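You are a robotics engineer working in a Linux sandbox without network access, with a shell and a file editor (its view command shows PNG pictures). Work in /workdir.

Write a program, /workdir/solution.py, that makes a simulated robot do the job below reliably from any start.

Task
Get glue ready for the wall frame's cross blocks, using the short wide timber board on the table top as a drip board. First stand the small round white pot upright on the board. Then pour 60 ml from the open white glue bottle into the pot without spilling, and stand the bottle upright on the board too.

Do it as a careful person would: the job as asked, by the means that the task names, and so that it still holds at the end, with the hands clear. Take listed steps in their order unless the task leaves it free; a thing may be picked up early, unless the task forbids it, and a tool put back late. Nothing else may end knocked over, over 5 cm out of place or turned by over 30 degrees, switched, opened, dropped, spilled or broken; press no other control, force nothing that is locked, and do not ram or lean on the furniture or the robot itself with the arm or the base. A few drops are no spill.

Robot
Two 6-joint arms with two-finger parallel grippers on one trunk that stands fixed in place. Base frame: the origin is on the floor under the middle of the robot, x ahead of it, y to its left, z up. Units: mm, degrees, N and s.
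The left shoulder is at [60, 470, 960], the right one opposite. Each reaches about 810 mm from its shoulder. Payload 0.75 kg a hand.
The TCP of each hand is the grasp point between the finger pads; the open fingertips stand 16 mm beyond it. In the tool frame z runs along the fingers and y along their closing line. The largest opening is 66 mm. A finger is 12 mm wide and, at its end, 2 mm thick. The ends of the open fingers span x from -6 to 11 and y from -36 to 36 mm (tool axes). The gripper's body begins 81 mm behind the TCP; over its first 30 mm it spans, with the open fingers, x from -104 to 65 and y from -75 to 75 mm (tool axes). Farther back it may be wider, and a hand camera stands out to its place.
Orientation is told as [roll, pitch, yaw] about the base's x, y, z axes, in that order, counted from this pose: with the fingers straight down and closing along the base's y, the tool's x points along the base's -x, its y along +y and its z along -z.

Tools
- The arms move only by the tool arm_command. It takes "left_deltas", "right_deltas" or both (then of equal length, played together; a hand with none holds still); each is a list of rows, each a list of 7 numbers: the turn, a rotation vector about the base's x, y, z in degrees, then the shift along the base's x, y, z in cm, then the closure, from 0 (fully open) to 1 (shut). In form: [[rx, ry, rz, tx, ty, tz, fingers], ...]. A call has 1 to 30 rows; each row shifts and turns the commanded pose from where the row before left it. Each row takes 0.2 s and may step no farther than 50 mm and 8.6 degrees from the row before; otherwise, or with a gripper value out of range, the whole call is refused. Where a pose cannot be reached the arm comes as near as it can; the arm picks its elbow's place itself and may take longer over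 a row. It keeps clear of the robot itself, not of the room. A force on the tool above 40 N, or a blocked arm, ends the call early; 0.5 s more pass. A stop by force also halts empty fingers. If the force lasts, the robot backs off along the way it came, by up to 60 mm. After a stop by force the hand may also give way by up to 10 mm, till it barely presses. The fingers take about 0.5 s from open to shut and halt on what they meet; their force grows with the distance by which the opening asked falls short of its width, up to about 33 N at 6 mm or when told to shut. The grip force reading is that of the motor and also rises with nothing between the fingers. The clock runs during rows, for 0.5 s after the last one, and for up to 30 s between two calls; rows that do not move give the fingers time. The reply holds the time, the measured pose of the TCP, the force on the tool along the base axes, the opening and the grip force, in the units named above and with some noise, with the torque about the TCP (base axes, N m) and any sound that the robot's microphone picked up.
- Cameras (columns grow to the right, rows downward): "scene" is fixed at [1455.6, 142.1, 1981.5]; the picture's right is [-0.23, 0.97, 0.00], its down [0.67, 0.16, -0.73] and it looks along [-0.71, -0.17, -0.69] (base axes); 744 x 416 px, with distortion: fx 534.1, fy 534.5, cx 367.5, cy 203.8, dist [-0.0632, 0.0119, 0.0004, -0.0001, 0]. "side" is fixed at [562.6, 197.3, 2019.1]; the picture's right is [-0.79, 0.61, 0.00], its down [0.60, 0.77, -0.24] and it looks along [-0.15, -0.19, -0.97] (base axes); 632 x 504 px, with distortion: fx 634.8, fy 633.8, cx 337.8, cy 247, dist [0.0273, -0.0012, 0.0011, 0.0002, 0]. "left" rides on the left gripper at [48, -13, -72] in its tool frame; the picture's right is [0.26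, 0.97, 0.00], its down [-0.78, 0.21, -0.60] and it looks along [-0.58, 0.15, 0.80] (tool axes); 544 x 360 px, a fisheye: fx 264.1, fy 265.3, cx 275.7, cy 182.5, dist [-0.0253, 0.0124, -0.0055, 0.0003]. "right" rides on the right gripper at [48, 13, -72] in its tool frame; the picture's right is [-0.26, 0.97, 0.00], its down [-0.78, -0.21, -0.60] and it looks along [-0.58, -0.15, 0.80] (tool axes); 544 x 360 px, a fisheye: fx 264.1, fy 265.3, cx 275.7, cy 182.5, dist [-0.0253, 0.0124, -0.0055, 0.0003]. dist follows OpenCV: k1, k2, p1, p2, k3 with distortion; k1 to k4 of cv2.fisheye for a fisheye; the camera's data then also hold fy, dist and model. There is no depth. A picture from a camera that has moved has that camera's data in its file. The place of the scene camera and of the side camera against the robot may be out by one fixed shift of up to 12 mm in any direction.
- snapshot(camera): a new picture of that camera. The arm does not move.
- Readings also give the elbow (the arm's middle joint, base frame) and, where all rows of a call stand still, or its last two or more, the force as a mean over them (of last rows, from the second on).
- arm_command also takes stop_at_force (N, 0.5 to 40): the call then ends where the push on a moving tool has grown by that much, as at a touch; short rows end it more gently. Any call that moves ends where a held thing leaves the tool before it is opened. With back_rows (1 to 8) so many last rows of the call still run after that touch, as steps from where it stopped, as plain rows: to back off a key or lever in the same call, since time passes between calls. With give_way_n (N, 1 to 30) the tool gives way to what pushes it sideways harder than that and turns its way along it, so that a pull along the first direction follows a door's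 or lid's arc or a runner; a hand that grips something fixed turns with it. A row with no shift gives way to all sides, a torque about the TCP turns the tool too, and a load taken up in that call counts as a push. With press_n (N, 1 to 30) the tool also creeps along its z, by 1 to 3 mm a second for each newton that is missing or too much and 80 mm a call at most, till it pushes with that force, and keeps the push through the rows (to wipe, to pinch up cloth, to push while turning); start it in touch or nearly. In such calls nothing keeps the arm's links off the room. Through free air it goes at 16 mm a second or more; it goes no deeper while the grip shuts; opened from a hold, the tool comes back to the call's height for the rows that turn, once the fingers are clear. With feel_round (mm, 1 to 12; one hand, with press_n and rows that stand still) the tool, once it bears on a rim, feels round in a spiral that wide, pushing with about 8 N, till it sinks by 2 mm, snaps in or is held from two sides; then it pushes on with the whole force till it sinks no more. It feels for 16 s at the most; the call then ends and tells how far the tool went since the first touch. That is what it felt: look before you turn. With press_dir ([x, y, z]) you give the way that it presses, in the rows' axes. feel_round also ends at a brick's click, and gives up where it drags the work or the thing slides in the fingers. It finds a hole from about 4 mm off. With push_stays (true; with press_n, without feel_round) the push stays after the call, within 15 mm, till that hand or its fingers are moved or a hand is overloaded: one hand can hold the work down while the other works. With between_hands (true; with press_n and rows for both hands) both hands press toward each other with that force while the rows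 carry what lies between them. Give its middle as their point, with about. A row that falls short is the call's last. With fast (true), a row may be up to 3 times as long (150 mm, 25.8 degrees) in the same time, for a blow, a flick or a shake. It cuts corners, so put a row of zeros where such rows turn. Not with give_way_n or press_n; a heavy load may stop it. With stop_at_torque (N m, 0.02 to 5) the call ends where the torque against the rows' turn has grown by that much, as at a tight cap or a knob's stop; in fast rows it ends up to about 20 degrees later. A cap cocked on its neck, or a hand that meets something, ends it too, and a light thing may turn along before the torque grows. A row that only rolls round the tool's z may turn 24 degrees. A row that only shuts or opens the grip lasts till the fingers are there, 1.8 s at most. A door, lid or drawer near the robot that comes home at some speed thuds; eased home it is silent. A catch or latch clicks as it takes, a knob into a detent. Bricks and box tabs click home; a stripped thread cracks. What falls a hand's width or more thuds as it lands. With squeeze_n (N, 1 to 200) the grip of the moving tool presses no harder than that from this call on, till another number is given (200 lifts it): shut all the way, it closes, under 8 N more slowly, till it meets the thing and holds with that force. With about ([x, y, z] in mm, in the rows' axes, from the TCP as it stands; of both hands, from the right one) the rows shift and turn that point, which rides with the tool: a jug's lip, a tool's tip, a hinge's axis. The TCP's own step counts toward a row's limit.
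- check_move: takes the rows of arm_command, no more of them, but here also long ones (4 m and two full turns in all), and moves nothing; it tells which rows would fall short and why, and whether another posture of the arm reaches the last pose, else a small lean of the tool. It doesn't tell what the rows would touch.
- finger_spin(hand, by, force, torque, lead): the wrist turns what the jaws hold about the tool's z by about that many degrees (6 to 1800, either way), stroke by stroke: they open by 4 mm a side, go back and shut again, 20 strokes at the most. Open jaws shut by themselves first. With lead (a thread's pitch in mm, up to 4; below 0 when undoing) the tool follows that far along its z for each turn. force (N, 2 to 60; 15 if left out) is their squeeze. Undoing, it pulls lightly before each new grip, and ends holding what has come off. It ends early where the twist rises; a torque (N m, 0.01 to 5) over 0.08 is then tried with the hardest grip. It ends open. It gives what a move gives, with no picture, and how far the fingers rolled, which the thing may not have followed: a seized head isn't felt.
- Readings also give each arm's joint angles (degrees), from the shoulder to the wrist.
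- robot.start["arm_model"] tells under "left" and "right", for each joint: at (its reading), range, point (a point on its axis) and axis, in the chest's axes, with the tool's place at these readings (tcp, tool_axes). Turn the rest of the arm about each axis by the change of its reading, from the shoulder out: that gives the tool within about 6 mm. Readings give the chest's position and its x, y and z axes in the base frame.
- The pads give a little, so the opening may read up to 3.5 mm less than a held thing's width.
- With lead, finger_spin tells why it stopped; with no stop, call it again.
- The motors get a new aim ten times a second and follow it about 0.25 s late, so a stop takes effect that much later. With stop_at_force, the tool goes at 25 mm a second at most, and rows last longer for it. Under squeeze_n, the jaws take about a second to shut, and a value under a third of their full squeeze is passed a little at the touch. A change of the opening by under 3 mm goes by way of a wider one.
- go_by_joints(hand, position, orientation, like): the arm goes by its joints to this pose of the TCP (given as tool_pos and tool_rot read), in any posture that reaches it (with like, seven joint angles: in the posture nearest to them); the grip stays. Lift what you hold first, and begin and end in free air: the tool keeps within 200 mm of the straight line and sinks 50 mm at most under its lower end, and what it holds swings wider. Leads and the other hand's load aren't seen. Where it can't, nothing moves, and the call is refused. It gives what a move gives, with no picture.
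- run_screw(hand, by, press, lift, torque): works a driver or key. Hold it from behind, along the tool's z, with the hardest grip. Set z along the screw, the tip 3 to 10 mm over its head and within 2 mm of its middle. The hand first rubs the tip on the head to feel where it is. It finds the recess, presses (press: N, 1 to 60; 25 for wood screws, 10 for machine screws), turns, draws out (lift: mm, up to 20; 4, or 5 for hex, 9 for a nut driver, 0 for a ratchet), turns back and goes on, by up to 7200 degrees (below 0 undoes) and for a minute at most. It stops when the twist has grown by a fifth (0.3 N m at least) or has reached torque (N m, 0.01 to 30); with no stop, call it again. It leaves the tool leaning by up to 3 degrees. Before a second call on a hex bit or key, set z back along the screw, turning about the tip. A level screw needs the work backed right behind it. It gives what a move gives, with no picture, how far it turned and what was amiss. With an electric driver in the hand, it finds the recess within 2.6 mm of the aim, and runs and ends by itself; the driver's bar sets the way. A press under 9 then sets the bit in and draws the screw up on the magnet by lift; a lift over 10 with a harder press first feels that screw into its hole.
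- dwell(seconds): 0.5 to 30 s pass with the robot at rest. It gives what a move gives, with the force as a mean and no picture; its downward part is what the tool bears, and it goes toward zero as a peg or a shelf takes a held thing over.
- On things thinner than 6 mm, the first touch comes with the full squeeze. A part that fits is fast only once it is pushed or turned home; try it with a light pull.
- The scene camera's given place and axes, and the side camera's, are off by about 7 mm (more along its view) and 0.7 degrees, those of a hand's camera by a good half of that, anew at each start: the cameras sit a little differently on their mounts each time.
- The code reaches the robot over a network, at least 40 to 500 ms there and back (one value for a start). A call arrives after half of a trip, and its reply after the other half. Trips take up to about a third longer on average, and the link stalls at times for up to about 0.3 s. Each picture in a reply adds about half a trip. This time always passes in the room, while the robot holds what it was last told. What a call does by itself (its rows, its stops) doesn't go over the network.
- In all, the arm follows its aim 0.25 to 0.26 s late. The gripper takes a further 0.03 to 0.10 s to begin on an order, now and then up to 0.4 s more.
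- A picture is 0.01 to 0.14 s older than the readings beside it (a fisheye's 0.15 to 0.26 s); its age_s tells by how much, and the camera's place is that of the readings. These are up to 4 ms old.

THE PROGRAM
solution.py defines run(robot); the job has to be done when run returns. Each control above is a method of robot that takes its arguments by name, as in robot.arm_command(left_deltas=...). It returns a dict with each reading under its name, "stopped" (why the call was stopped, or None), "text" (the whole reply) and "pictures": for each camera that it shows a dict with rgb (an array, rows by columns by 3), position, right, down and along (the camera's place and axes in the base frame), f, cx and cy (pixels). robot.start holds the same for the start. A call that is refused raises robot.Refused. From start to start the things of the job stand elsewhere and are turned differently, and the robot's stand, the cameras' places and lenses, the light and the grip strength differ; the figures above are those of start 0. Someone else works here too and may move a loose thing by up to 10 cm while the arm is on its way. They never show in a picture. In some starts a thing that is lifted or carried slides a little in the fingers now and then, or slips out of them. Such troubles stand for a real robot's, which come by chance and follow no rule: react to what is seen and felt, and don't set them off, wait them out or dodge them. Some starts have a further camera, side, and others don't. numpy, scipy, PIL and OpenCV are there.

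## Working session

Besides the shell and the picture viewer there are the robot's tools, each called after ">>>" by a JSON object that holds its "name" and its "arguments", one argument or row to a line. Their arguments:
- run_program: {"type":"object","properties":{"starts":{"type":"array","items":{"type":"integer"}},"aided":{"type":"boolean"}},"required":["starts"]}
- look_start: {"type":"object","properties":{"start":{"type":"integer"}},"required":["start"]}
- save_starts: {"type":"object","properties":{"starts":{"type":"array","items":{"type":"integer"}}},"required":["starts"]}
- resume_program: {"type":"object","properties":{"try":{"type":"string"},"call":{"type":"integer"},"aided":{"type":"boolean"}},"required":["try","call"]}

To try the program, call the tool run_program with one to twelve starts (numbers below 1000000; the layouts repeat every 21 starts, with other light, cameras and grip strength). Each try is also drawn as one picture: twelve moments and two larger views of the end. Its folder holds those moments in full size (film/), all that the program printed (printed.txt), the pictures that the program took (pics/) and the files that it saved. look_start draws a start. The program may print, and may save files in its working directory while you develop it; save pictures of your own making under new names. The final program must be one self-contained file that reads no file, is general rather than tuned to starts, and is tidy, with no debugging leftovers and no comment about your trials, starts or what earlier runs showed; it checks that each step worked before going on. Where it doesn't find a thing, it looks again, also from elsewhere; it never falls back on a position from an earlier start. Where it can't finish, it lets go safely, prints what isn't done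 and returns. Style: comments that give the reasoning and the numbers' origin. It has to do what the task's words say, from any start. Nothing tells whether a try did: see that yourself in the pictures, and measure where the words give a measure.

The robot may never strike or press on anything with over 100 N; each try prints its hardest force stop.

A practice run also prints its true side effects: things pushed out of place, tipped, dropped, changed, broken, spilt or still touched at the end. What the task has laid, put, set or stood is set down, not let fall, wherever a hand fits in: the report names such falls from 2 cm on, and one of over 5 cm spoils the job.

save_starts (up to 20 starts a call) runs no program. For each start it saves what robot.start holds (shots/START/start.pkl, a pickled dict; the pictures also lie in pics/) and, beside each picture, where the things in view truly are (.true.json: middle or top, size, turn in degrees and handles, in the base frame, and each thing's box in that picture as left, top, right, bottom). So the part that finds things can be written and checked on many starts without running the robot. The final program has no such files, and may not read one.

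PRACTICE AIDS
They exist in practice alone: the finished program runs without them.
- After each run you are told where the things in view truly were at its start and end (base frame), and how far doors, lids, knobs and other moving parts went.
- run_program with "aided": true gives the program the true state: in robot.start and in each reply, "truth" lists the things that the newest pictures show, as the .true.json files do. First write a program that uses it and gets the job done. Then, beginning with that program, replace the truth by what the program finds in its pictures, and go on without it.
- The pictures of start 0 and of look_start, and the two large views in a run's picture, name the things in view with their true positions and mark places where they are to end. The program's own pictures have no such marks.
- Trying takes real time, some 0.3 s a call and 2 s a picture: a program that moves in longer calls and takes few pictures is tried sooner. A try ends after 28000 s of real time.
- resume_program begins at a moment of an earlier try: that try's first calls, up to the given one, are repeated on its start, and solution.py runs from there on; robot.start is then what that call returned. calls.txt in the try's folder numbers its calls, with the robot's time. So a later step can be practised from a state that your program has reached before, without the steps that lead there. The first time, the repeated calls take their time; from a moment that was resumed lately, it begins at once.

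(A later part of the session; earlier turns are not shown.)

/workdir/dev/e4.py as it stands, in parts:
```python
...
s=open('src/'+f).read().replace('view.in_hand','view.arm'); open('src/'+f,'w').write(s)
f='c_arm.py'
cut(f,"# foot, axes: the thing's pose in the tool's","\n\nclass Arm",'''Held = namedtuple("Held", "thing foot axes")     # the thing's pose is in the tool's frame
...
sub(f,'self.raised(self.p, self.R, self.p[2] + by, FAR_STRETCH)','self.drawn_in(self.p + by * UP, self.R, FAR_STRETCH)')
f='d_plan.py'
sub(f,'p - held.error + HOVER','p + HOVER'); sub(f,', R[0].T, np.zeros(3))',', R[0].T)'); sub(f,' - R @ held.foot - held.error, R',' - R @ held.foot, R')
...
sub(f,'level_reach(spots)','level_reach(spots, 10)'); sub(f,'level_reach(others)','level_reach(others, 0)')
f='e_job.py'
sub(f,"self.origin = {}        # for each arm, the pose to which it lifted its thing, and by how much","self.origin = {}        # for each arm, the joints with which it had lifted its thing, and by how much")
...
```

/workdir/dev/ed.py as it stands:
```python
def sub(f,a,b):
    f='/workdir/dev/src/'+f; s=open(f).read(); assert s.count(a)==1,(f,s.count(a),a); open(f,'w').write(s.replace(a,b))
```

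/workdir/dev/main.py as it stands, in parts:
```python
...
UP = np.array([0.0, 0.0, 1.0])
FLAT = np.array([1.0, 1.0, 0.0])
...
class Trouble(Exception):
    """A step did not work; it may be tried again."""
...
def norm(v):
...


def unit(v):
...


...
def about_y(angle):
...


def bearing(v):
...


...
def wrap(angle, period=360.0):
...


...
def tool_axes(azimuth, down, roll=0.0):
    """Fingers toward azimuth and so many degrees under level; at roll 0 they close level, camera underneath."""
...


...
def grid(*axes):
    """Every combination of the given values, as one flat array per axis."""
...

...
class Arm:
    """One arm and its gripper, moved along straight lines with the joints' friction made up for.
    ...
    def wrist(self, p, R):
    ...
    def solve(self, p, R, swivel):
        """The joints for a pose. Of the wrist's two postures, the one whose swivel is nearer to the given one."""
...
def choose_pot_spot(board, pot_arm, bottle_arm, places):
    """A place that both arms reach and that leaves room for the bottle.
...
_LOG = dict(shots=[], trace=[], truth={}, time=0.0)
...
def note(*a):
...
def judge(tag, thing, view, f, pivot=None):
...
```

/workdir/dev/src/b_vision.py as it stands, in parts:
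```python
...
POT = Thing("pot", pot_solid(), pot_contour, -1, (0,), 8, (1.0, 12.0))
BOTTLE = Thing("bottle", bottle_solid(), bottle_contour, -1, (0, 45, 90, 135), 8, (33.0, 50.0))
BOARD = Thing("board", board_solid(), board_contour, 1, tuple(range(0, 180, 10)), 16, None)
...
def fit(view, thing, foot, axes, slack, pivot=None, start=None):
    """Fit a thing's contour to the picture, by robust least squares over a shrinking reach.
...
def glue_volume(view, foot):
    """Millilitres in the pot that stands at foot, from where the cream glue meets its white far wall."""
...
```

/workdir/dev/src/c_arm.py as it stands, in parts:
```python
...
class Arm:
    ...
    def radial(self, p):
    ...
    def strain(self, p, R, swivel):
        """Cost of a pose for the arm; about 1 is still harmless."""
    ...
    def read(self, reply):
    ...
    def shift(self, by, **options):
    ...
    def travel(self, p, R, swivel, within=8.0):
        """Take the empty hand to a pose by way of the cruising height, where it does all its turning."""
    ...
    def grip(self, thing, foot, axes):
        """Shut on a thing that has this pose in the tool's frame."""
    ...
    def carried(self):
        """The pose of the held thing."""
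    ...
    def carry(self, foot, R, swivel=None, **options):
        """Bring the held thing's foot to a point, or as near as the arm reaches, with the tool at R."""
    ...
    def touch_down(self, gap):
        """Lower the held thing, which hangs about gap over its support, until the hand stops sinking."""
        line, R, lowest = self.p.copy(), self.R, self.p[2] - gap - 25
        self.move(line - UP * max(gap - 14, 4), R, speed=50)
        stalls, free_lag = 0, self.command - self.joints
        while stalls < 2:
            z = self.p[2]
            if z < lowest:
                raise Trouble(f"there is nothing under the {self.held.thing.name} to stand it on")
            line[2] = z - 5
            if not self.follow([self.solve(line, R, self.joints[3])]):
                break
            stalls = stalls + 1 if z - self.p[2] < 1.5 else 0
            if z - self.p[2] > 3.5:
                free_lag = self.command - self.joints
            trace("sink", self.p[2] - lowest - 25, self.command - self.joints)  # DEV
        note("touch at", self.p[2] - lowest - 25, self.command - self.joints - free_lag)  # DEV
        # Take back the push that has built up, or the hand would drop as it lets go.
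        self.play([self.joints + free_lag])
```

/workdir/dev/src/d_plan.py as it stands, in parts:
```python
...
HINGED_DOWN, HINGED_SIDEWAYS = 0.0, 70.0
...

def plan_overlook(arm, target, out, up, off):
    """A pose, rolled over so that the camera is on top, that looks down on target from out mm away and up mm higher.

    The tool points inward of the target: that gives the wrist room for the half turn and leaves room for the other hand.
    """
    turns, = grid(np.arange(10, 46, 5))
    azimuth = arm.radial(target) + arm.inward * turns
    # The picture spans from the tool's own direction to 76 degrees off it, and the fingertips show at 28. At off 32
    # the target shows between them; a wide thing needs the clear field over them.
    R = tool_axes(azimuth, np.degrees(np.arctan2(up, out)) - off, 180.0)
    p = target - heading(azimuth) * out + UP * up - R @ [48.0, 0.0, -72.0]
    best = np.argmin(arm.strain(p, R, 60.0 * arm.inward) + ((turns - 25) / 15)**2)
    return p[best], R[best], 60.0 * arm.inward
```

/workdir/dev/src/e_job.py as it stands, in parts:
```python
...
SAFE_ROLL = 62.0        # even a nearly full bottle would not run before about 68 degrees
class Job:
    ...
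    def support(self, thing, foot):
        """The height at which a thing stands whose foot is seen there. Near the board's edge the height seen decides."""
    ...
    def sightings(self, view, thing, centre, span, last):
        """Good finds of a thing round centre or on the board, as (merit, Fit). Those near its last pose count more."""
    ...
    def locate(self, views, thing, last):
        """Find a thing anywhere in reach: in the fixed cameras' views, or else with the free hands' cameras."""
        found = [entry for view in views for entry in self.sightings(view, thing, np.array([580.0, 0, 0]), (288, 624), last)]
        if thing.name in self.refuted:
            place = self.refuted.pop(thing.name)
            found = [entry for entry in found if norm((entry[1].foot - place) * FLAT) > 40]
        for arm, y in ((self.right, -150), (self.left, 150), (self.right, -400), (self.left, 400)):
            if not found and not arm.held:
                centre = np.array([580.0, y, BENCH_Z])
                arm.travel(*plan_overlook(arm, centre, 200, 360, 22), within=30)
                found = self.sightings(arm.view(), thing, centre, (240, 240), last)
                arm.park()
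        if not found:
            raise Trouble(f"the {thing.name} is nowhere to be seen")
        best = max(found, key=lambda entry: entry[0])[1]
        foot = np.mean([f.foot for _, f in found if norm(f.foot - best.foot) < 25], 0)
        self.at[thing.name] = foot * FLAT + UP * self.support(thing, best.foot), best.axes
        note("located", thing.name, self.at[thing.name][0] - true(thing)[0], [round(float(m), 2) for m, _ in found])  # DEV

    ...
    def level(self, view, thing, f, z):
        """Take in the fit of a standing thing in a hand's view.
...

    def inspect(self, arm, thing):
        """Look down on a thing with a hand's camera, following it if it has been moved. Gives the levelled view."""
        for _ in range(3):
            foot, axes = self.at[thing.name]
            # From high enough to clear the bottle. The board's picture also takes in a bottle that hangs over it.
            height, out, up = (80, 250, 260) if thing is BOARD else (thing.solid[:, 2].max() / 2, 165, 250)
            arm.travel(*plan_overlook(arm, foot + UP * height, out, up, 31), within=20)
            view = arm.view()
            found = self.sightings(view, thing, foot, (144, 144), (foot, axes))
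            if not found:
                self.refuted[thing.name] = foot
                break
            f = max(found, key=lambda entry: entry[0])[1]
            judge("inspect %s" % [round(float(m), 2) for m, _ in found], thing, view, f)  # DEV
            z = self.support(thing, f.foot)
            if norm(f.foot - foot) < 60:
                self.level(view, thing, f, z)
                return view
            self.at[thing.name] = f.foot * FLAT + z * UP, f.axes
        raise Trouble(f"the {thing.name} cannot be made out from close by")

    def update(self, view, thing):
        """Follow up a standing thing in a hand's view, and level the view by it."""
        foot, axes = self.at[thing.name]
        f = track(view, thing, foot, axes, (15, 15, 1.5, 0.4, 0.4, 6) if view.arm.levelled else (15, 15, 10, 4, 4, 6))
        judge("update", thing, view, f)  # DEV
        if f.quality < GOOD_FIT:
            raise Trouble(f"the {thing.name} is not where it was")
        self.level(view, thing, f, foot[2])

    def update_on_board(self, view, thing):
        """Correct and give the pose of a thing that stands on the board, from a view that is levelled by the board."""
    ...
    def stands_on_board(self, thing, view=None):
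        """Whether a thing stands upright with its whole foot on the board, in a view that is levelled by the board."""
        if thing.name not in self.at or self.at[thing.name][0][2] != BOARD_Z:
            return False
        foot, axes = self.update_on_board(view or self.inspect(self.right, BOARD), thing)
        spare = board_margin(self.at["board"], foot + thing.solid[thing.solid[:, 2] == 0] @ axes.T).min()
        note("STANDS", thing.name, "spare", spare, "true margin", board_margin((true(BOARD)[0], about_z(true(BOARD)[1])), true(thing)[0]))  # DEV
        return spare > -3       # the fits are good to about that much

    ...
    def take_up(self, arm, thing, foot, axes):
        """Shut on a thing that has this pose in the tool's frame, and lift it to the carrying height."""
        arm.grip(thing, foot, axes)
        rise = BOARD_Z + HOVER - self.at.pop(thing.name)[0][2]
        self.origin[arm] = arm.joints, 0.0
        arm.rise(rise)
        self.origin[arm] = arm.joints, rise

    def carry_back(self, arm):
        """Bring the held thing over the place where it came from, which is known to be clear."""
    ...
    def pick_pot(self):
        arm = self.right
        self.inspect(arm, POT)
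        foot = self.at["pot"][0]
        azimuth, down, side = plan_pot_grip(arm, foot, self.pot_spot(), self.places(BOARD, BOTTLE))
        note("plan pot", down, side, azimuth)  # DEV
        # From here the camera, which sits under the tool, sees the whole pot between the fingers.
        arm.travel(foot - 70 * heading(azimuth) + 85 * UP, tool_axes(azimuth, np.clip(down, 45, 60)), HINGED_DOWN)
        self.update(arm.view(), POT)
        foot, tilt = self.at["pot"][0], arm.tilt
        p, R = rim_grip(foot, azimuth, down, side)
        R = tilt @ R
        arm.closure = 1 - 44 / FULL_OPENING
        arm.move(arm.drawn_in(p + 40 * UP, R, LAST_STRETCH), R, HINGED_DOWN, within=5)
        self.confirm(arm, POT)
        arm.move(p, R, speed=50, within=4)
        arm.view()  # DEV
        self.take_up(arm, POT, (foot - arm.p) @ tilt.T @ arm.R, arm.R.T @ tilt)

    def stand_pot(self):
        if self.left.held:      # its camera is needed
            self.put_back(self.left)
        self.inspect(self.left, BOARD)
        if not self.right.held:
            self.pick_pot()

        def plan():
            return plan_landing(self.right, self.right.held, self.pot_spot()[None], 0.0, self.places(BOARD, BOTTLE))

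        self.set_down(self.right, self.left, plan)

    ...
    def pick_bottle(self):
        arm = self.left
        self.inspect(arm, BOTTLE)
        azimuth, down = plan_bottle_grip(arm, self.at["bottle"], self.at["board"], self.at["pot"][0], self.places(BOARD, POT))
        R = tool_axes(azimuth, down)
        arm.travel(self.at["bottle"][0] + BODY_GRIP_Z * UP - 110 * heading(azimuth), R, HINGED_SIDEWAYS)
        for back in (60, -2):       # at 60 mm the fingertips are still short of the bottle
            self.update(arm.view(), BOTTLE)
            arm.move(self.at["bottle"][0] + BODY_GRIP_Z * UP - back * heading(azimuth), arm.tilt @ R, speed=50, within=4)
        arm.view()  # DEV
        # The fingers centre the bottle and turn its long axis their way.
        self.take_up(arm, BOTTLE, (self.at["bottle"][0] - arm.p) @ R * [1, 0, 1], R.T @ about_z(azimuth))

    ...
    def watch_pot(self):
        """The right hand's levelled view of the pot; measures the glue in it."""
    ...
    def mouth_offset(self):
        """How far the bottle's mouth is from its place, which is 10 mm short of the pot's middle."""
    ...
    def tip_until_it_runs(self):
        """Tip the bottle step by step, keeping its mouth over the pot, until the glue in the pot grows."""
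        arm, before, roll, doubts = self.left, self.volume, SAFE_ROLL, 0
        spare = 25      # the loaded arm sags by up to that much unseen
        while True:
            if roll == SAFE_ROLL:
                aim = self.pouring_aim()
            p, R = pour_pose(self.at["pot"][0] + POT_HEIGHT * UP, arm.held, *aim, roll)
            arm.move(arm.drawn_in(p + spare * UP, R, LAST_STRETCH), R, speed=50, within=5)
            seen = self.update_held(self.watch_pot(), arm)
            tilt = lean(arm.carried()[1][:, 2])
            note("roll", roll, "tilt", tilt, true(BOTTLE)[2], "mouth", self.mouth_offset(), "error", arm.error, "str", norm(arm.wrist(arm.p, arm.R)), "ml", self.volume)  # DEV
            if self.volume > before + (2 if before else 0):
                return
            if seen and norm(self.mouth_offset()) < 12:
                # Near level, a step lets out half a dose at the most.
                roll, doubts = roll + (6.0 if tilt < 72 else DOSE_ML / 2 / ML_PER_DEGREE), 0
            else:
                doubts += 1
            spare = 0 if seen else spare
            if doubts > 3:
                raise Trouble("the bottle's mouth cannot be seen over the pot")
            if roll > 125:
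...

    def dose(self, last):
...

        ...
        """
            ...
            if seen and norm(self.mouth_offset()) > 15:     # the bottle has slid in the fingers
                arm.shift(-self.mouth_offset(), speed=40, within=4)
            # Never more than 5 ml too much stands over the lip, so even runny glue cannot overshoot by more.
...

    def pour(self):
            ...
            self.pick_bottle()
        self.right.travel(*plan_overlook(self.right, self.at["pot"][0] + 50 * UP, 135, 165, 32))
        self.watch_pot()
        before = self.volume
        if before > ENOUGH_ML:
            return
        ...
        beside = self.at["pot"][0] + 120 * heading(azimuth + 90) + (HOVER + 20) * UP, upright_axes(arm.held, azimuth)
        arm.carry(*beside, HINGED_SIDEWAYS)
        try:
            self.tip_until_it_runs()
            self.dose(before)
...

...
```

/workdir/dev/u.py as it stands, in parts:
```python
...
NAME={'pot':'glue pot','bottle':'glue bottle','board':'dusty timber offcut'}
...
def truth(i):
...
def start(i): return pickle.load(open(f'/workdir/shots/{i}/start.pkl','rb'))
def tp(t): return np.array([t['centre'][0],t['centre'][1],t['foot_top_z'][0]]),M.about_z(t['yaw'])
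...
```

View /workdir/dev/v.png

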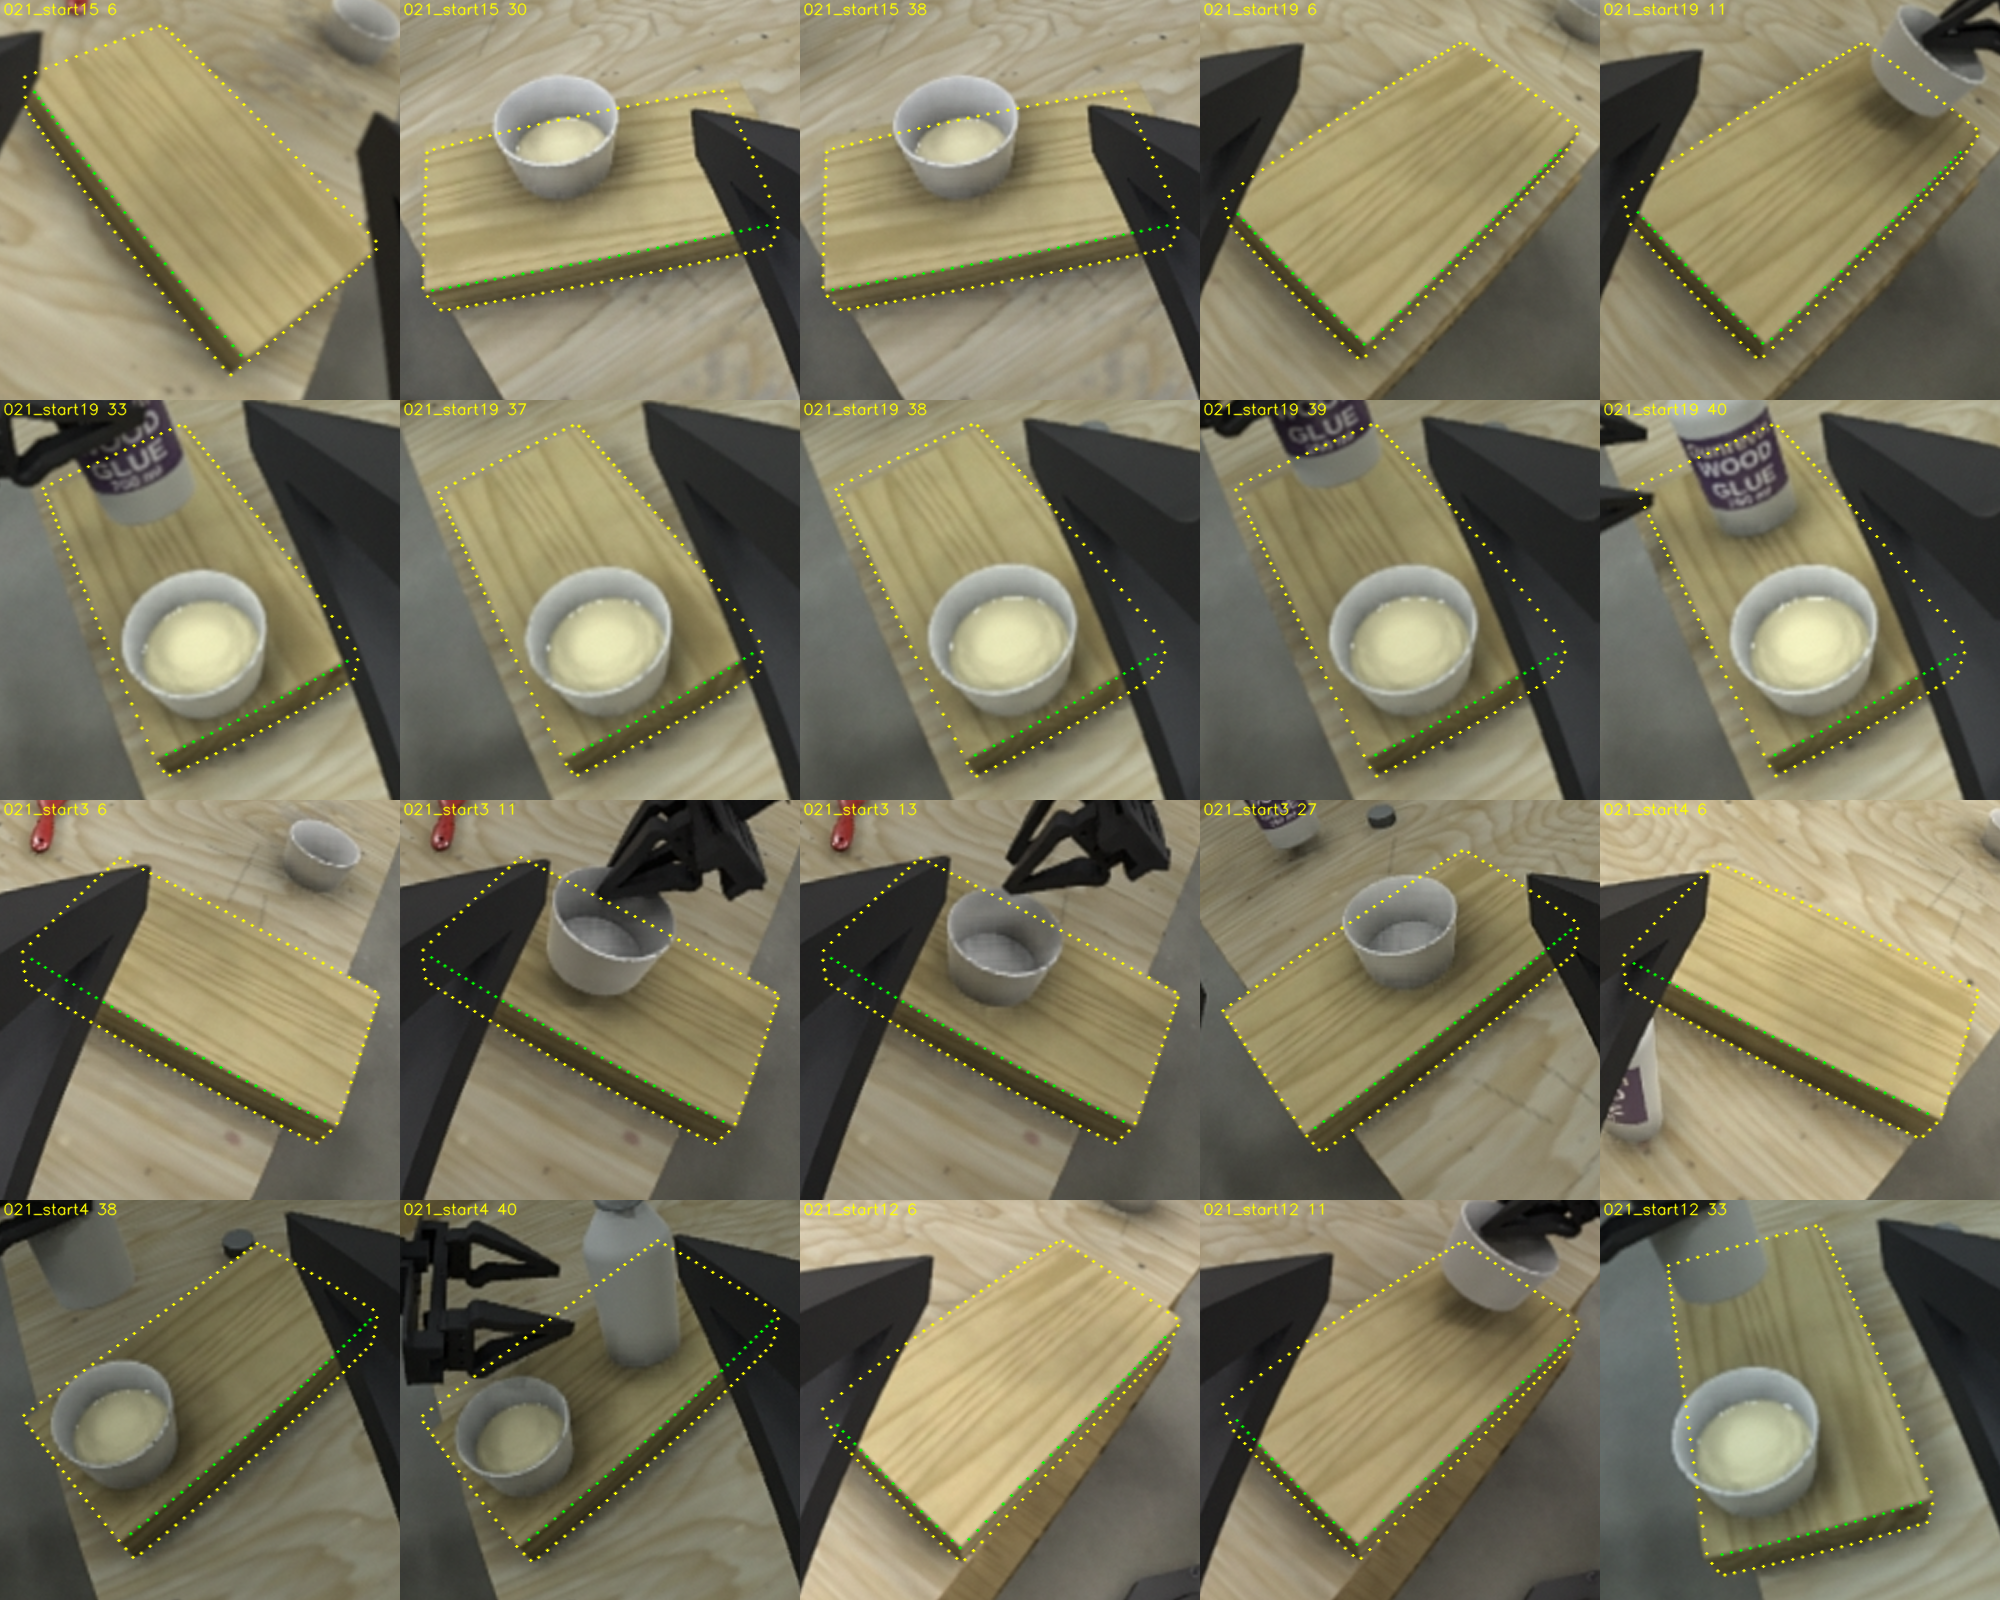

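```bash
cd /workdir/dev; cat > e7.py <<'E'
from ed import sub
def cut(f,a,b,new):
    f='/workdir/dev/src/'+f; s=open(f).read(); assert s.count(a)==1,(a,s.count(a)); i=s.index(a); j=s.index(b,i) if b else len(s); open(f,'w').write(s[:i]+new+s[j:])
cut('d_plan.py','def plan_overlook(',None,'''# How a hand's camera looks at a place: at a point so high over it, from out mm away and up mm higher, and so many
# degrees off the tool's direction. The picture spans 76 degrees from that direction; the fingertips show at 28.
Stance = namedtuple("Stance", "height out up off")
WIDE_LOOK = Stance(0, 200, 360, 22)         # through the clear field over the fingertips
CLOSE_LOOK = Stance(50, 165, 250, 31)       # the fingers pass well over the bottle
BOARD_LOOK = Stance(80, 250, 260, 33)       # takes in a bottle that hangs over the board
GLUE_LOOK = Stance(50, 145, 175, 38)        # takes in the pot's far wall and the bottle's mouth over it


def plan_overlook(arm, place, stance):
    """A pose, rolled over so that the camera is on top, that shows a place midway between the fingers.

    The tool points inward of the place: that gives the wrist room for the half turn and leaves room for the other hand.
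    """
    turns, = grid(np.arange(5, 46, 5))
    R = tool_axes(arm.radial(place) + arm.inward * turns, np.degrees(np.arctan2(stance.up, stance.out)) - stance.off, 180.0)
    camera = np.array([48.0, 13.0 * arm.inward, -72.0])     # the fingers pass about 90 mm from it
    sight = unit(about_y(-stance.off)[:, 2] - [0, camera[1] / 90, 0]) * math.hypot(stance.out, stance.up)
    p = place + UP * stance.height - R @ (camera + sight)
    best = np.argmin(arm.strain(p, R, 60.0 * arm.inward) + ((turns - 18) / 15)**2)
    return p[best], R[best], 60.0 * arm.inward


''')
sub('e_job.py','plan_overlook(arm, centre, 200, 360, 22)','plan_overlook(arm, centre, WIDE_LOOK)')
cut('e_job.py','    def inspect(','    def update(self','''    def inspect(self, arm, thing, stance):
        """Look down on a thing with a hand's camera, following it if it has been moved. Gives the levelled view."""
        tilt, aimed = np.eye(3), False
        for _ in range(4):
            foot, axes = self.at[thing.name]
            p, R, swivel = plan_overlook(arm, foot, stance)
            arm.travel(p, tilt @ R, swivel, within=6 if aimed else 16)
            view = arm.view()
            found = self.sightings(view, thing, foot, (144, 144), (foot, axes))
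            if not found:
                self.refuted[thing.name] = foot
                break
            f = max(found, key=lambda entry: entry[0])[1]
            judge("inspect %s" % [round(float(m), 2) for m, _ in found], thing, view, f)  # DEV
            z = self.support(thing, f.foot)
            if norm(f.foot - foot) > 70:
                self.at[thing.name] = f.foot * FLAT + z * UP, f.axes
                continue
            self.level(view, thing, f, z)
            # A hand that is far off its stance may hide a part of the thing behind a finger, which spoils the fit.
            miss = (self.at[thing.name][0] - arm.p) @ arm.tilt.T @ arm.R - (foot - p) @ R
            note("aim", miss)  # DEV
            if aimed or norm(miss) < 0.08 * math.hypot(stance.out, stance.up):
                return view
            tilt, aimed = arm.tilt, True
        raise Trouble(f"the {thing.name} cannot be made out from close by")

''')
s=open('src/e_job.py').read()
s=s.replace('self.inspect(self.right, BOARD)','self.inspect(self.right, BOARD, BOARD_LOOK)').replace('self.inspect(self.left, BOARD)','self.inspect(self.left, BOARD, BOARD_LOOK)').replace('self.inspect(arm, POT)','self.inspect(arm, POT, CLOSE_LOOK)').replace('self.inspect(arm, BOTTLE)','self.inspect(arm, BOTTLE, CLOSE_LOOK)')
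open('src/e_job.py','w').write(s)
sub('e_job.py','''        self.right.travel(*plan_overlook(self.right, self.at["pot"][0] + 50 * UP, 135, 165, 32))
        self.watch_pot()
        before = self.volume
''','''        before = self.volume = glue_volume(self.inspect(self.right, POT, GLUE_LOOK), self.at["pot"][0])
''')
sub('e_job.py','''        arm.grip(thing, foot, axes)
''','''        arm.grip(thing, foot, axes)
        note("own", len(_LOG['shots']), arm.held.foot); arm.view()  # DEV
''')
sub('e_job.py','''        self.origin[arm] = arm.joints, rise
''','''        self.origin[arm] = arm.joints, rise
        note("own", len(_LOG['shots'])); arm.view()  # DEV
''')
sub('e_job.py','''        arm.carry(*beside, HINGED_SIDEWAYS)
''','''        arm.carry(*beside, HINGED_SIDEWAYS)
        note("own", len(_LOG['shots'])); arm.view()  # DEV
''')
sub('e_job.py','''            if self.volume > before + (2 if before else 0):
''','''            if roll == SAFE_ROLL or self.volume > before: note("own", len(_LOG['shots'])); arm.view()  # DEV
            if self.volume > before + (2 if before else 0):
''')
sub('e_job.py','''        view = self.inspect(self.right, BOARD, BOARD_LOOK)
        self.update_on_board(view, POT)
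''','''        note("own", len(_LOG['shots'])); arm.view()  # DEV
        view = self.inspect(self.right, BOARD, BOARD_LOOK)
        self.update_on_board(view, POT)
''')
sub('e_job.py','''        arm.view()  # DEV
        self.take_up(arm, POT''','''        self.take_up(arm, POT''')
sub('e_job.py','''        arm.view()  # DEV
        # The fingers centre''','''        # The fingers centre''')
sub('e_job.py','''                arm.shift(-self.mouth_offset(), speed=40, within=4)''','''                arm.carry(arm.carried()[0] - self.mouth_offset(), arm.R, speed=40, within=4)''')
sub('e_job.py','''            if seen and norm(self.mouth_offset()) < 12:
''','''            # At the end of its reach the arm may not get nearer. Up to 21 mm off, the stream still clears the rim.
            if seen and norm(self.mouth_offset()) < 12 + 3 * doubts:
''')
sub('c_arm.py','self.p[2] - gap - 25','self.p[2] - gap - 35')
s=open('src/c_arm.py').read().replace('lowest - 25','lowest - 35'); open('src/c_arm.py','w').write(s)
E
python3 e7.py; python3 build.py dev; cat t4.py; python3 s1.py "range(21)" 2>&1 | tail -25
```

```text
from u import *
import io; M._OUT=io.StringIO()
class Rb: pass
for i in range(21):
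    rb=Rb(); rb.start=start(i); R_,L_=M.Arm(rb,'right'),M.Arm(rb,'left'); th=truth(i); b=tp(th[NAME['board']]); po=tp(th['glue pot']); bo=tp(th['glue bottle'])
    spot=M.choose_pot_spot(b,R_,L_,[(M.BOTTLE,*bo)]); pl=[(M.BOARD,*b),(M.POT,spot,np.eye(3))]
    t=time.time(); g=M.plan_pot_grip(R_,po[0],spot,[(M.BOARD,*b),(M.BOTTLE,*bo)]); t1=time.time()-t
    p,R=M.rim_grip(po[0],*g); h=M.Held(M.POT,(po[0]-p)@R,R.T); c,_,R2=M.plan_landing(R_,h,spot[None],0.,[(M.BOARD,*b),(M.BOTTLE,*bo)])
    pot='pot d%d s%d slant %d str %d %d'%(g[1],g[2],round(M.lean(R2@h.axes[:,2])),M.norm(R_.wrist(p,R)),M.norm(R_.wrist(spot+28*M.UP-R2@h.foot,R2)))
    t=time.time(); az,down=M.plan_bottle_grip(L_,bo,b,spot,pl); t2=time.time()-t; R=M.tool_axes(az,down); s0=M.norm(L_.wrist(bo[0]+96*M.UP,R)); skew=M.wrap(az-M.bearing(bo[1][:,0]),180)
    A=M.tool_axes(0.,down).T; h=M.Held(M.BOTTLE,-96*A[:,2],A); L_.correct(np.array([0,12.,-5]))
    c,paz,pd=M.plan_pour(L_,h,spot,pl)
    s1=[int(M.norm(L_.wrist(*M.pour_pose(spot+45*M.UP,h,paz,pd,r)))) for r in (62.,80.,100.)]
    c2,bs,R=M.plan_bottle_landing(L_,h,b,spot,pl); s2=M.norm(L_.wrist(bs+28*M.UP-R@h.foot,R))
    print(i,pot,'margin %d'%M.board_margin(b,spot),'| grip d%d skew %d str %d |'%(down,skew,s0),'pour %.1f turn %d d%d'%(c,paz-L_.radial(spot),pd),s1,'| stand %.1f margin %d dist %d turn %d slant %d str %d'%(c2,M.board_margin(b,bs),M.norm(bs-spot),M.wrap(M.azimuth_of(R)-L_.radial(bs)),round(M.lean(R@h.axes[:,2])),s2),'%.1f %.1f s'%(t1,t2))
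8 side  | 0.43 0.45 e 15 (0.02 0.06)   | 0.26 0.42 e 13 y   0 (0.05 0.16)   | 0.32 0.40 e 13 y  -0 (0.11 0.22)   3.2s
9 scene | 0.41 0.48 e 15 (0.04 0.10)   | 0.25 0.33 e 17 y  -2 (0.03 0.11)   | 0.45 0.54 e 14 y   1 (0.16 0.33)   2.8s
9 side  | 0.45 0.47 e 15 (0.10 0.15)   | 0.29 0.34 e 16 y   2 (0.02 0.08)   | 0.33 0.43 e 15 y   0 (0.13 0.27)   3.5s
10 scene | 0.38 0.45 e 21 (0.09 0.18)   | 0.30 0.37 e 26 y   3 (0.10 0.19)   | 0.40 0.48 e 24 y   1 (0.12 0.26)   2.8s
10 side  | 0.46 0.48 e  9 (0.03 0.10)   | 0.32 0.48 e 14 y  -2 (0.05 0.14)   | 0.29 0.38 e 13 y  -0 (0.11 0.20)   2.8s
11 scene | 0.35 0.46 e 16 (0.12 0.24)   | 0.31 0.39 e 19 y  -8 (0.10 0.19)   | 0.49 0.56 e 16 y  -0 (0.12 0.23)   4.1s
11 side  | 0.45 0.48 e  3 (0.06 0.15)   | 0.30 0.43 e  4 y  -2 (0.05 0.13)   | 0.31 0.37 e  2 y   0 (0.09 0.18)   3.6s
12 scene | 0.32 0.44 e  9 (0.14 0.25)   | 0.33 0.40 e  6 y  -9 (0.02 0.12)   | 0.34 0.44 e  7 y   0 (0.12 0.25)   3.6s
12 side  | 0.43 0.46 e 14 (0.13 0.19)   | 0.36 0.41 e 10 y   2 (0.10 0.16)   | 0.25 0.31 e 13 y   1 (0.08 0.16)   3.6s
13 scene | 0.43 0.46 e  9 (0.05 0.09)   | 0.29 0.34 e 13 y   4 (0.05 0.12)   | 0.40 0.48 e  9 y   0 (0.14 0.30)   3.8s
13 side  | 0.30 0.37 e 14 (0.04 0.09)   | 0.33 0.44 e 14 y   1 (0.05 0.16)   | 0.38 0.49 e 14 y   0 (0.15 0.32)   3.8s
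14 scene | 0.39 0.47 e 10 (0.12 0.21)   | 0.34 0.42 e 10 y  -6 (0.00 0.00)   | 0.41 0.53 e  9 y   0 (0.05 0.15)   4.2s
14 side  | 0.41 0.46 e  7 (0.04 0.20)   | 0.47 0.52 e  2 y   1 (0.05 0.16)   | 0.33 0.43 e  3 y  -0 (0.05 0.13)   3.7s
15 scene | 0.40 0.46 e 10 (0.05 0.18)   | 0.24 0.34 e 12 y  -2 (0.03 0.09)   | 0.45 0.52 e 12 y   0 (0.10 0.25)   3.9s
15 side  | 0.42 0.46 e 11 (0.09 0.19)   | 0.41 0.47 e  9 y   2 (0.05 0.12)   | 0.43 0.51 e  9 y   1 (0.13 0.33)   3.8s
16 scene | 0.36 0.44 e 20 (0.06 0.15)   | 0.25 0.42 e 32 y  -3 (0.08 0.17)   | 0.43 0.51 e 20 y   0 (0.12 0.26)   4.3s
16 side  | 0.34 0.39 e 13 (0.07 0.16)   | 0.26 0.42 e 16 y  -1 (0.06 0.17)   | 0.31 0.38 e 12 y   0 (0.06 0.14)   4.2s
17 scene | 0.37 0.46 e  8 (0.08 0.15)   | 0.23 0.42 e  7 y  -6 (0.06 0.16)   | 0.40 0.46 e  6 y   0 (0.16 0.34)   4.3s
17 side  | 0.34 0.41 e  3 (0.08 0.18)   | 0.29 0.43 e  1 y  -1 (0.04 0.13)   | 0.43 0.53 e  2 y  -0 (0.13 0.26)   3.9s
18 scene | 0.27 0.37 e 27 (0.11 0.25)   | 0.27 0.37 e 19 y -15 (0.06 0.18)   | 0.43 0.49 e 23 y   0 (0.14 0.37)   3.2s
18 side  | 0.33 0.39 e  4 (0.05 0.16)   | 0.29 0.43 e  9 y   0 (0.07 0.15)   | 0.36 0.43 e  7 y   1 (0.07 0.15)   3.9s
19 scene | 0.36 0.48 e 10 (0.10 0.17)   | 0.46 0.51 e 11 y   0 (0.08 0.18)   | 0.41 0.47 e 11 y  -0 (0.13 0.27)   4.3s
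19 side  | 0.47 0.52 e 10 (0.13 0.22)   | 0.35 0.42 e  9 y   9 (0.12 0.23)   | 0.41 0.53 e  9 y   0 (0.08 0.16)   4.3s
20 scene | 0.36 0.43 e  9 (0.08 0.18)   | 0.32 0.40 e 10 y -14 (0.11 0.23)   | 0.45 0.53 e  9 y   0 (0.15 0.22)   4.6s
20 side  | 0.46 0.49 e  5 (0.05 0.10)   | 0.27 0.33 e  6 y  -4 (0.02 0.10)   | 0.36 0.46 e  6 y   1 (0.04 0.08)   4.2s
```

```bash
cd /workdir/dev; cat > t5.py <<'E'
from u import *
import io; M._OUT=io.StringIO()
class Rb: pass
for i in range(21):
    rb=Rb(); rb.start=start(i); R_,L_=M.Arm(rb,'right'),M.Arm(rb,'left'); th=truth(i); b=tp(th[NAME['board']]); po=tp(th['glue pot']); bo=tp(th['glue bottle'])
    spot=M.choose_pot_spot(b,R_,L_,[(M.BOTTLE,*bo)]); o=[]
    for arm,pl,st in ((L_,b[0],M.BOARD_LOOK),(R_,po[0],M.CLOSE_LOOK),(L_,bo[0],M.CLOSE_LOOK),(R_,spot,M.GLUE_LOOK),(R_,b[0],M.BOARD_LOOK)):
        p,R,sw=M.plan_overlook(arm,pl,st); q=arm.solve(p,R,sw)
        o.append('t%2d s%d c%.1f %s'%(abs(M.wrap(M.bearing(R[:,2])-arm.radial(pl))),M.norm(arm.wrist(p,R)),arm.strain(p,R,sw),np.round(q[3:]).astype(int)))
    print(i,' | '.join(o))
E
python3 t5.py
```

```text
0 t20 s418 c0.0 [-80  50 -90] | t20 s410 c0.0 [ 64  44 102] | t20 s360 c0.0 [-65  50 -98] | t20 s518 c0.0 [84 33 89] | t20 s551 c0.0 [ 67  43 110]
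1 t20 s489 c0.0 [-76  44 -97] | t20 s422 c0.0 [ 63  43 103] | t20 s381 c0.0 [ -65   47 -100] | t20 s470 c0.0 [93 34 78] | t20 s439 c0.0 [79 48 91]
2 t20 s411 c0.0 [-80  51 -89] | t20 s435 c0.0 [ 62  42 104] | t20 s387 c0.0 [ -65   46 -100] | t20 s476 c0.0 [92 34 79] | t20 s476 c0.0 [77 45 95]
3 t20 s501 c0.0 [-74  44 -99] | t20 s361 c0.0 [65 50 98] | t20 s432 c0.0 [ -63   43 -104] | t20 s445 c0.0 [95 35 74] | t20 s418 c0.0 [80 50 90]
4 t20 s432 c0.0 [-80  48 -91] | t20 s397 c0.0 [ 64  45 101] | t20 s424 c0.0 [ -63   43 -103] | t20 s506 c0.0 [87 33 86] | t20 s534 c0.0 [ 70  43 106]
5 t20 s414 c0.0 [-80  50 -90] | t20 s534 c0.0 [ 51  43 120] | t20 s398 c0.0 [ -64   45 -101] | t20 s475 c0.0 [92 34 79] | t20 s487 c0.0 [76 44 97]
6 t20 s549 c0.0 [ -67   43 -109] | t20 s351 c0.0 [65 51 98] | t20 s474 c0.0 [ -59   41 -110] | t20 s265 c0.0 [90 54 72] | t20 s333 c0.0 [78 72 88]
7 t20 s499 c0.0 [-75  44 -99] | t20 s360 c0.0 [65 50 98] | t20 s401 c0.0 [ -64   45 -101] | t20 s391 c0.0 [99 39 69] | t20 s431 c0.0 [80 48 91]
8 t20 s458 c0.0 [-78  46 -93] | t20 s443 c0.0 [ 62  42 105] | t20 s412 c0.0 [ -64   44 -102] | t20 s430 c0.0 [97 36 72] | t20 s439 c0.0 [79 48 91]
9 t20 s556 c0.0 [ -66   43 -111] | t20 s461 c0.0 [ 60  42 108] | t20 s422 c0.0 [ -63   43 -103] | t20 s455 c0.0 [94 35 76] | t20 s495 c0.0 [75 44 98]
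10 t20 s481 c0.0 [-77  44 -96] | t20 s416 c0.0 [ 64  43 103] | t20 s418 c0.0 [ -63   43 -103] | t20 s502 c0.0 [87 33 85] | t20 s538 c0.0 [ 69  43 107]
11 t20 s411 c0.0 [-80  51 -89] | t20 s449 c0.0 [ 61  42 106] | t20 s346 c0.0 [-65  52 -97] | t20 s475 c0.0 [92 34 79] | t20 s488 c0.0 [76 44 97]
12 t20 s366 c0.0 [-80  59 -88] | t20 s435 c0.0 [ 62  42 104] | t20 s453 c0.0 [ -61   42 -107] | t20 s500 c0.0 [88 33 84] | t20 s528 c0.0 [ 71  43 104]
13 t20 s518 c0.0 [ -72   43 -102] | t20 s358 c0.0 [65 50 98] | t20 s462 c0.0 [ -60   41 -108] | t20 s394 c0.0 [99 38 69] | t20 s432 c0.0 [80 48 91]
14 t20 s525 c0.0 [ -71   43 -104] | t20 s341 c0.0 [65 54 97] | t20 s430 c0.0 [ -63   43 -104] | t20 s476 c0.0 [92 34 79] | t20 s463 c0.0 [78 46 94]
15 t20 s541 c0.0 [ -68   43 -107] | t20 s342 c0.0 [65 53 97] | t20 s389 c0.0 [ -65   46 -100] | t20 s397 c0.0 [99 38 69] | t20 s427 c0.0 [80 49 90]
16 t20 s419 c0.0 [-80  50 -90] | t20 s387 c0.0 [ 65  46 100] | t20 s346 c0.0 [-65  52 -97] | t20 s480 c0.0 [91 34 80] | t20 s496 c0.0 [75 44 98]
17 t20 s495 c0.0 [-75  44 -98] | t20 s443 c0.0 [ 62  42 105] | t20 s397 c0.0 [ -64   45 -101] | t20 s457 c0.0 [94 35 76] | t20 s428 c0.0 [80 49 91]
18 t20 s533 c0.0 [ -70   43 -105] | t20 s343 c0.0 [65 53 97] | t20 s423 c0.0 [ -63   43 -103] | t20 s416 c0.0 [98 37 71] | t20 s371 c0.0 [80 58 88]
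19 t20 s423 c0.0 [-80  49 -90] | t20 s438 c0.0 [ 62  42 105] | t20 s427 c0.0 [ -63   43 -104] | t20 s513 c0.0 [85 33 88] | t20 s541 c0.0 [ 68  43 107]
20 t20 s452 c0.0 [-79  46 -93] | t20 s438 c0.0 [ 62  42 105] | t20 s424 c0.0 [ -63   43 -103] | t20 s510 c0.0 [86 33 87] | t20 s547 c0.0 [ 67  43 109]
```

>>> {"name": "run_program", "arguments": {
  "starts": [15,3,19,1],
  "aided": true
}}

```text
start 15: the program ran to its end; ended at 523 s after 239 calls; force stops 0; side effects: none; picture: runs/022_start15/film.png
truly, at the start (base frame, mm): glue pot middle [523.0, -407.0, 923.0], turned 57.0 degrees; dusty timber offcut middle [595.0, -114.0, 919.0], turned 155.0 degrees; glue bottle middle [521.0, 188.0, 984.0], turned -11.0 degrees
truly, at the end (base frame, mm): glue pot middle [559.0, -86.0, 961.0], turned 99.0 degrees; dusty timber offcut middle [567.0, -106.0, 919.0], turned 149.0 degrees; glue bottle middle [474.0, -87.0, 1022.0], turned -39.0 degrees
truly, parts that move: clamp screw turns from 0 (shut) to 5400 (open) degrees: 0 at the start, 0 to 0 on the way, 0 at the end; clamp pad slides from 0 (shut) to 60 (open) mm: 0 at the start, 0 to 0 on the way, 0 at the end
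Trouble: the pot is not where it was.
Trouble: the bottle stands over the board's edge.
Trouble: the left hand has run into something.
Done: pot and bottle stand on the board, with 62 ml of glue in the pot.

start 3: the program ran to its end; ended at 290 s after 148 calls; force stops 0; side effects: none; picture: runs/022_start3/film.png
truly, at the start (base frame, mm): glue pot middle [535.0, -322.0, 923.0], turned -22.0 degrees; dusty timber offcut middle [556.0, -82.0, 919.0], turned 1.0 degrees; glue bottle middle [591.0, 192.0, 984.0], turned -28.0 degrees
truly, at the end (base frame, mm): glue pot middle [559.0, -125.0, 961.0], turned 17.0 degrees; dusty timber offcut middle [556.0, -82.0, 919.0], turned 1.0 degrees; glue bottle middle [473.0, -100.0, 1022.0], turned -37.0 degrees
truly, parts that move: clamp screw turns from 0 (shut) to 5400 (open) degrees: 0 at the start, 0 to 0 on the way, 0 at the end
Done: pot and bottle stand on the board, with 58 ml of glue in the pot.

start 19: the program ran to its end; ended at 294 s after 146 calls; force stops 0; side effects: none; picture: runs/022_start19/film.png
truly, at the start (base frame, mm): glue pot middle [618.0, -230.0, 923.0], turned -2.0 degrees; dusty timber offcut middle [590.0, 118.0, 919.0], turned -90.0 degrees; glue bottle middle [648.0, 389.0, 984.0], turned -30.0 degrees
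truly, at the end (base frame, mm): glue pot middle [575.0, 28.0, 961.0], turned -12.0 degrees; dusty timber offcut middle [590.0, 118.0, 919.0], turned -90.0 degrees; glue bottle middle [590.0, 132.0, 1022.0], turned -11.0 degrees
truly, parts that move: clamp screw turns from 0 (shut) to 5400 (open) degrees: 0 at the start, 0 to 0 on the way, 0 at the end; clamp pad slides from 0 (shut) to 60 (open) mm: 0 at the start, 0 to 0 on the way, 0 at the end
Done: pot and bottle stand on the board, with 59 ml of glue in the pot.

start 1: the program ran to its end; ended at 747 s after 252 calls; force stops 0; side effects: none; picture: runs/022_start1/film.png
truly, at the start (base frame, mm): glue pot middle [628.0, -324.0, 923.0], turned 37.0 degrees; dusty timber offcut middle [568.0, -49.0, 919.0], turned -20.0 degrees; glue bottle middle [527.0, 220.0, 984.0], turned -114.0 degrees
truly, at the end (base frame, mm): glue pot middle [581.0, -70.0, 961.0], turned 31.0 degrees; dusty timber offcut middle [568.0, -49.0, 919.0], turned -20.0 degrees; glue bottle middle [484.0, -35.0, 1022.0], turned -32.0 degrees
truly, parts that move: clamp screw turns from 0 (shut) to 5400 (open) degrees: 0 at the start, 0 to 0 on the way, 0 at the end; clamp pad slides from 0 (shut) to 60 (open) mm: 0 at the start, 0 to 0 on the way, 0 at the end
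Trouble: the bottle slipped out of the fingers.
Trouble: the left arm cannot reach the place.
Trouble: the left arm cannot reach the place.
Trouble: the left arm cannot reach the place.
Trouble: the left arm cannot reach the place.
Trouble: the left arm cannot reach the place.
Done: pot and bottle stand on the board, with 63 ml of glue in the pot.
```

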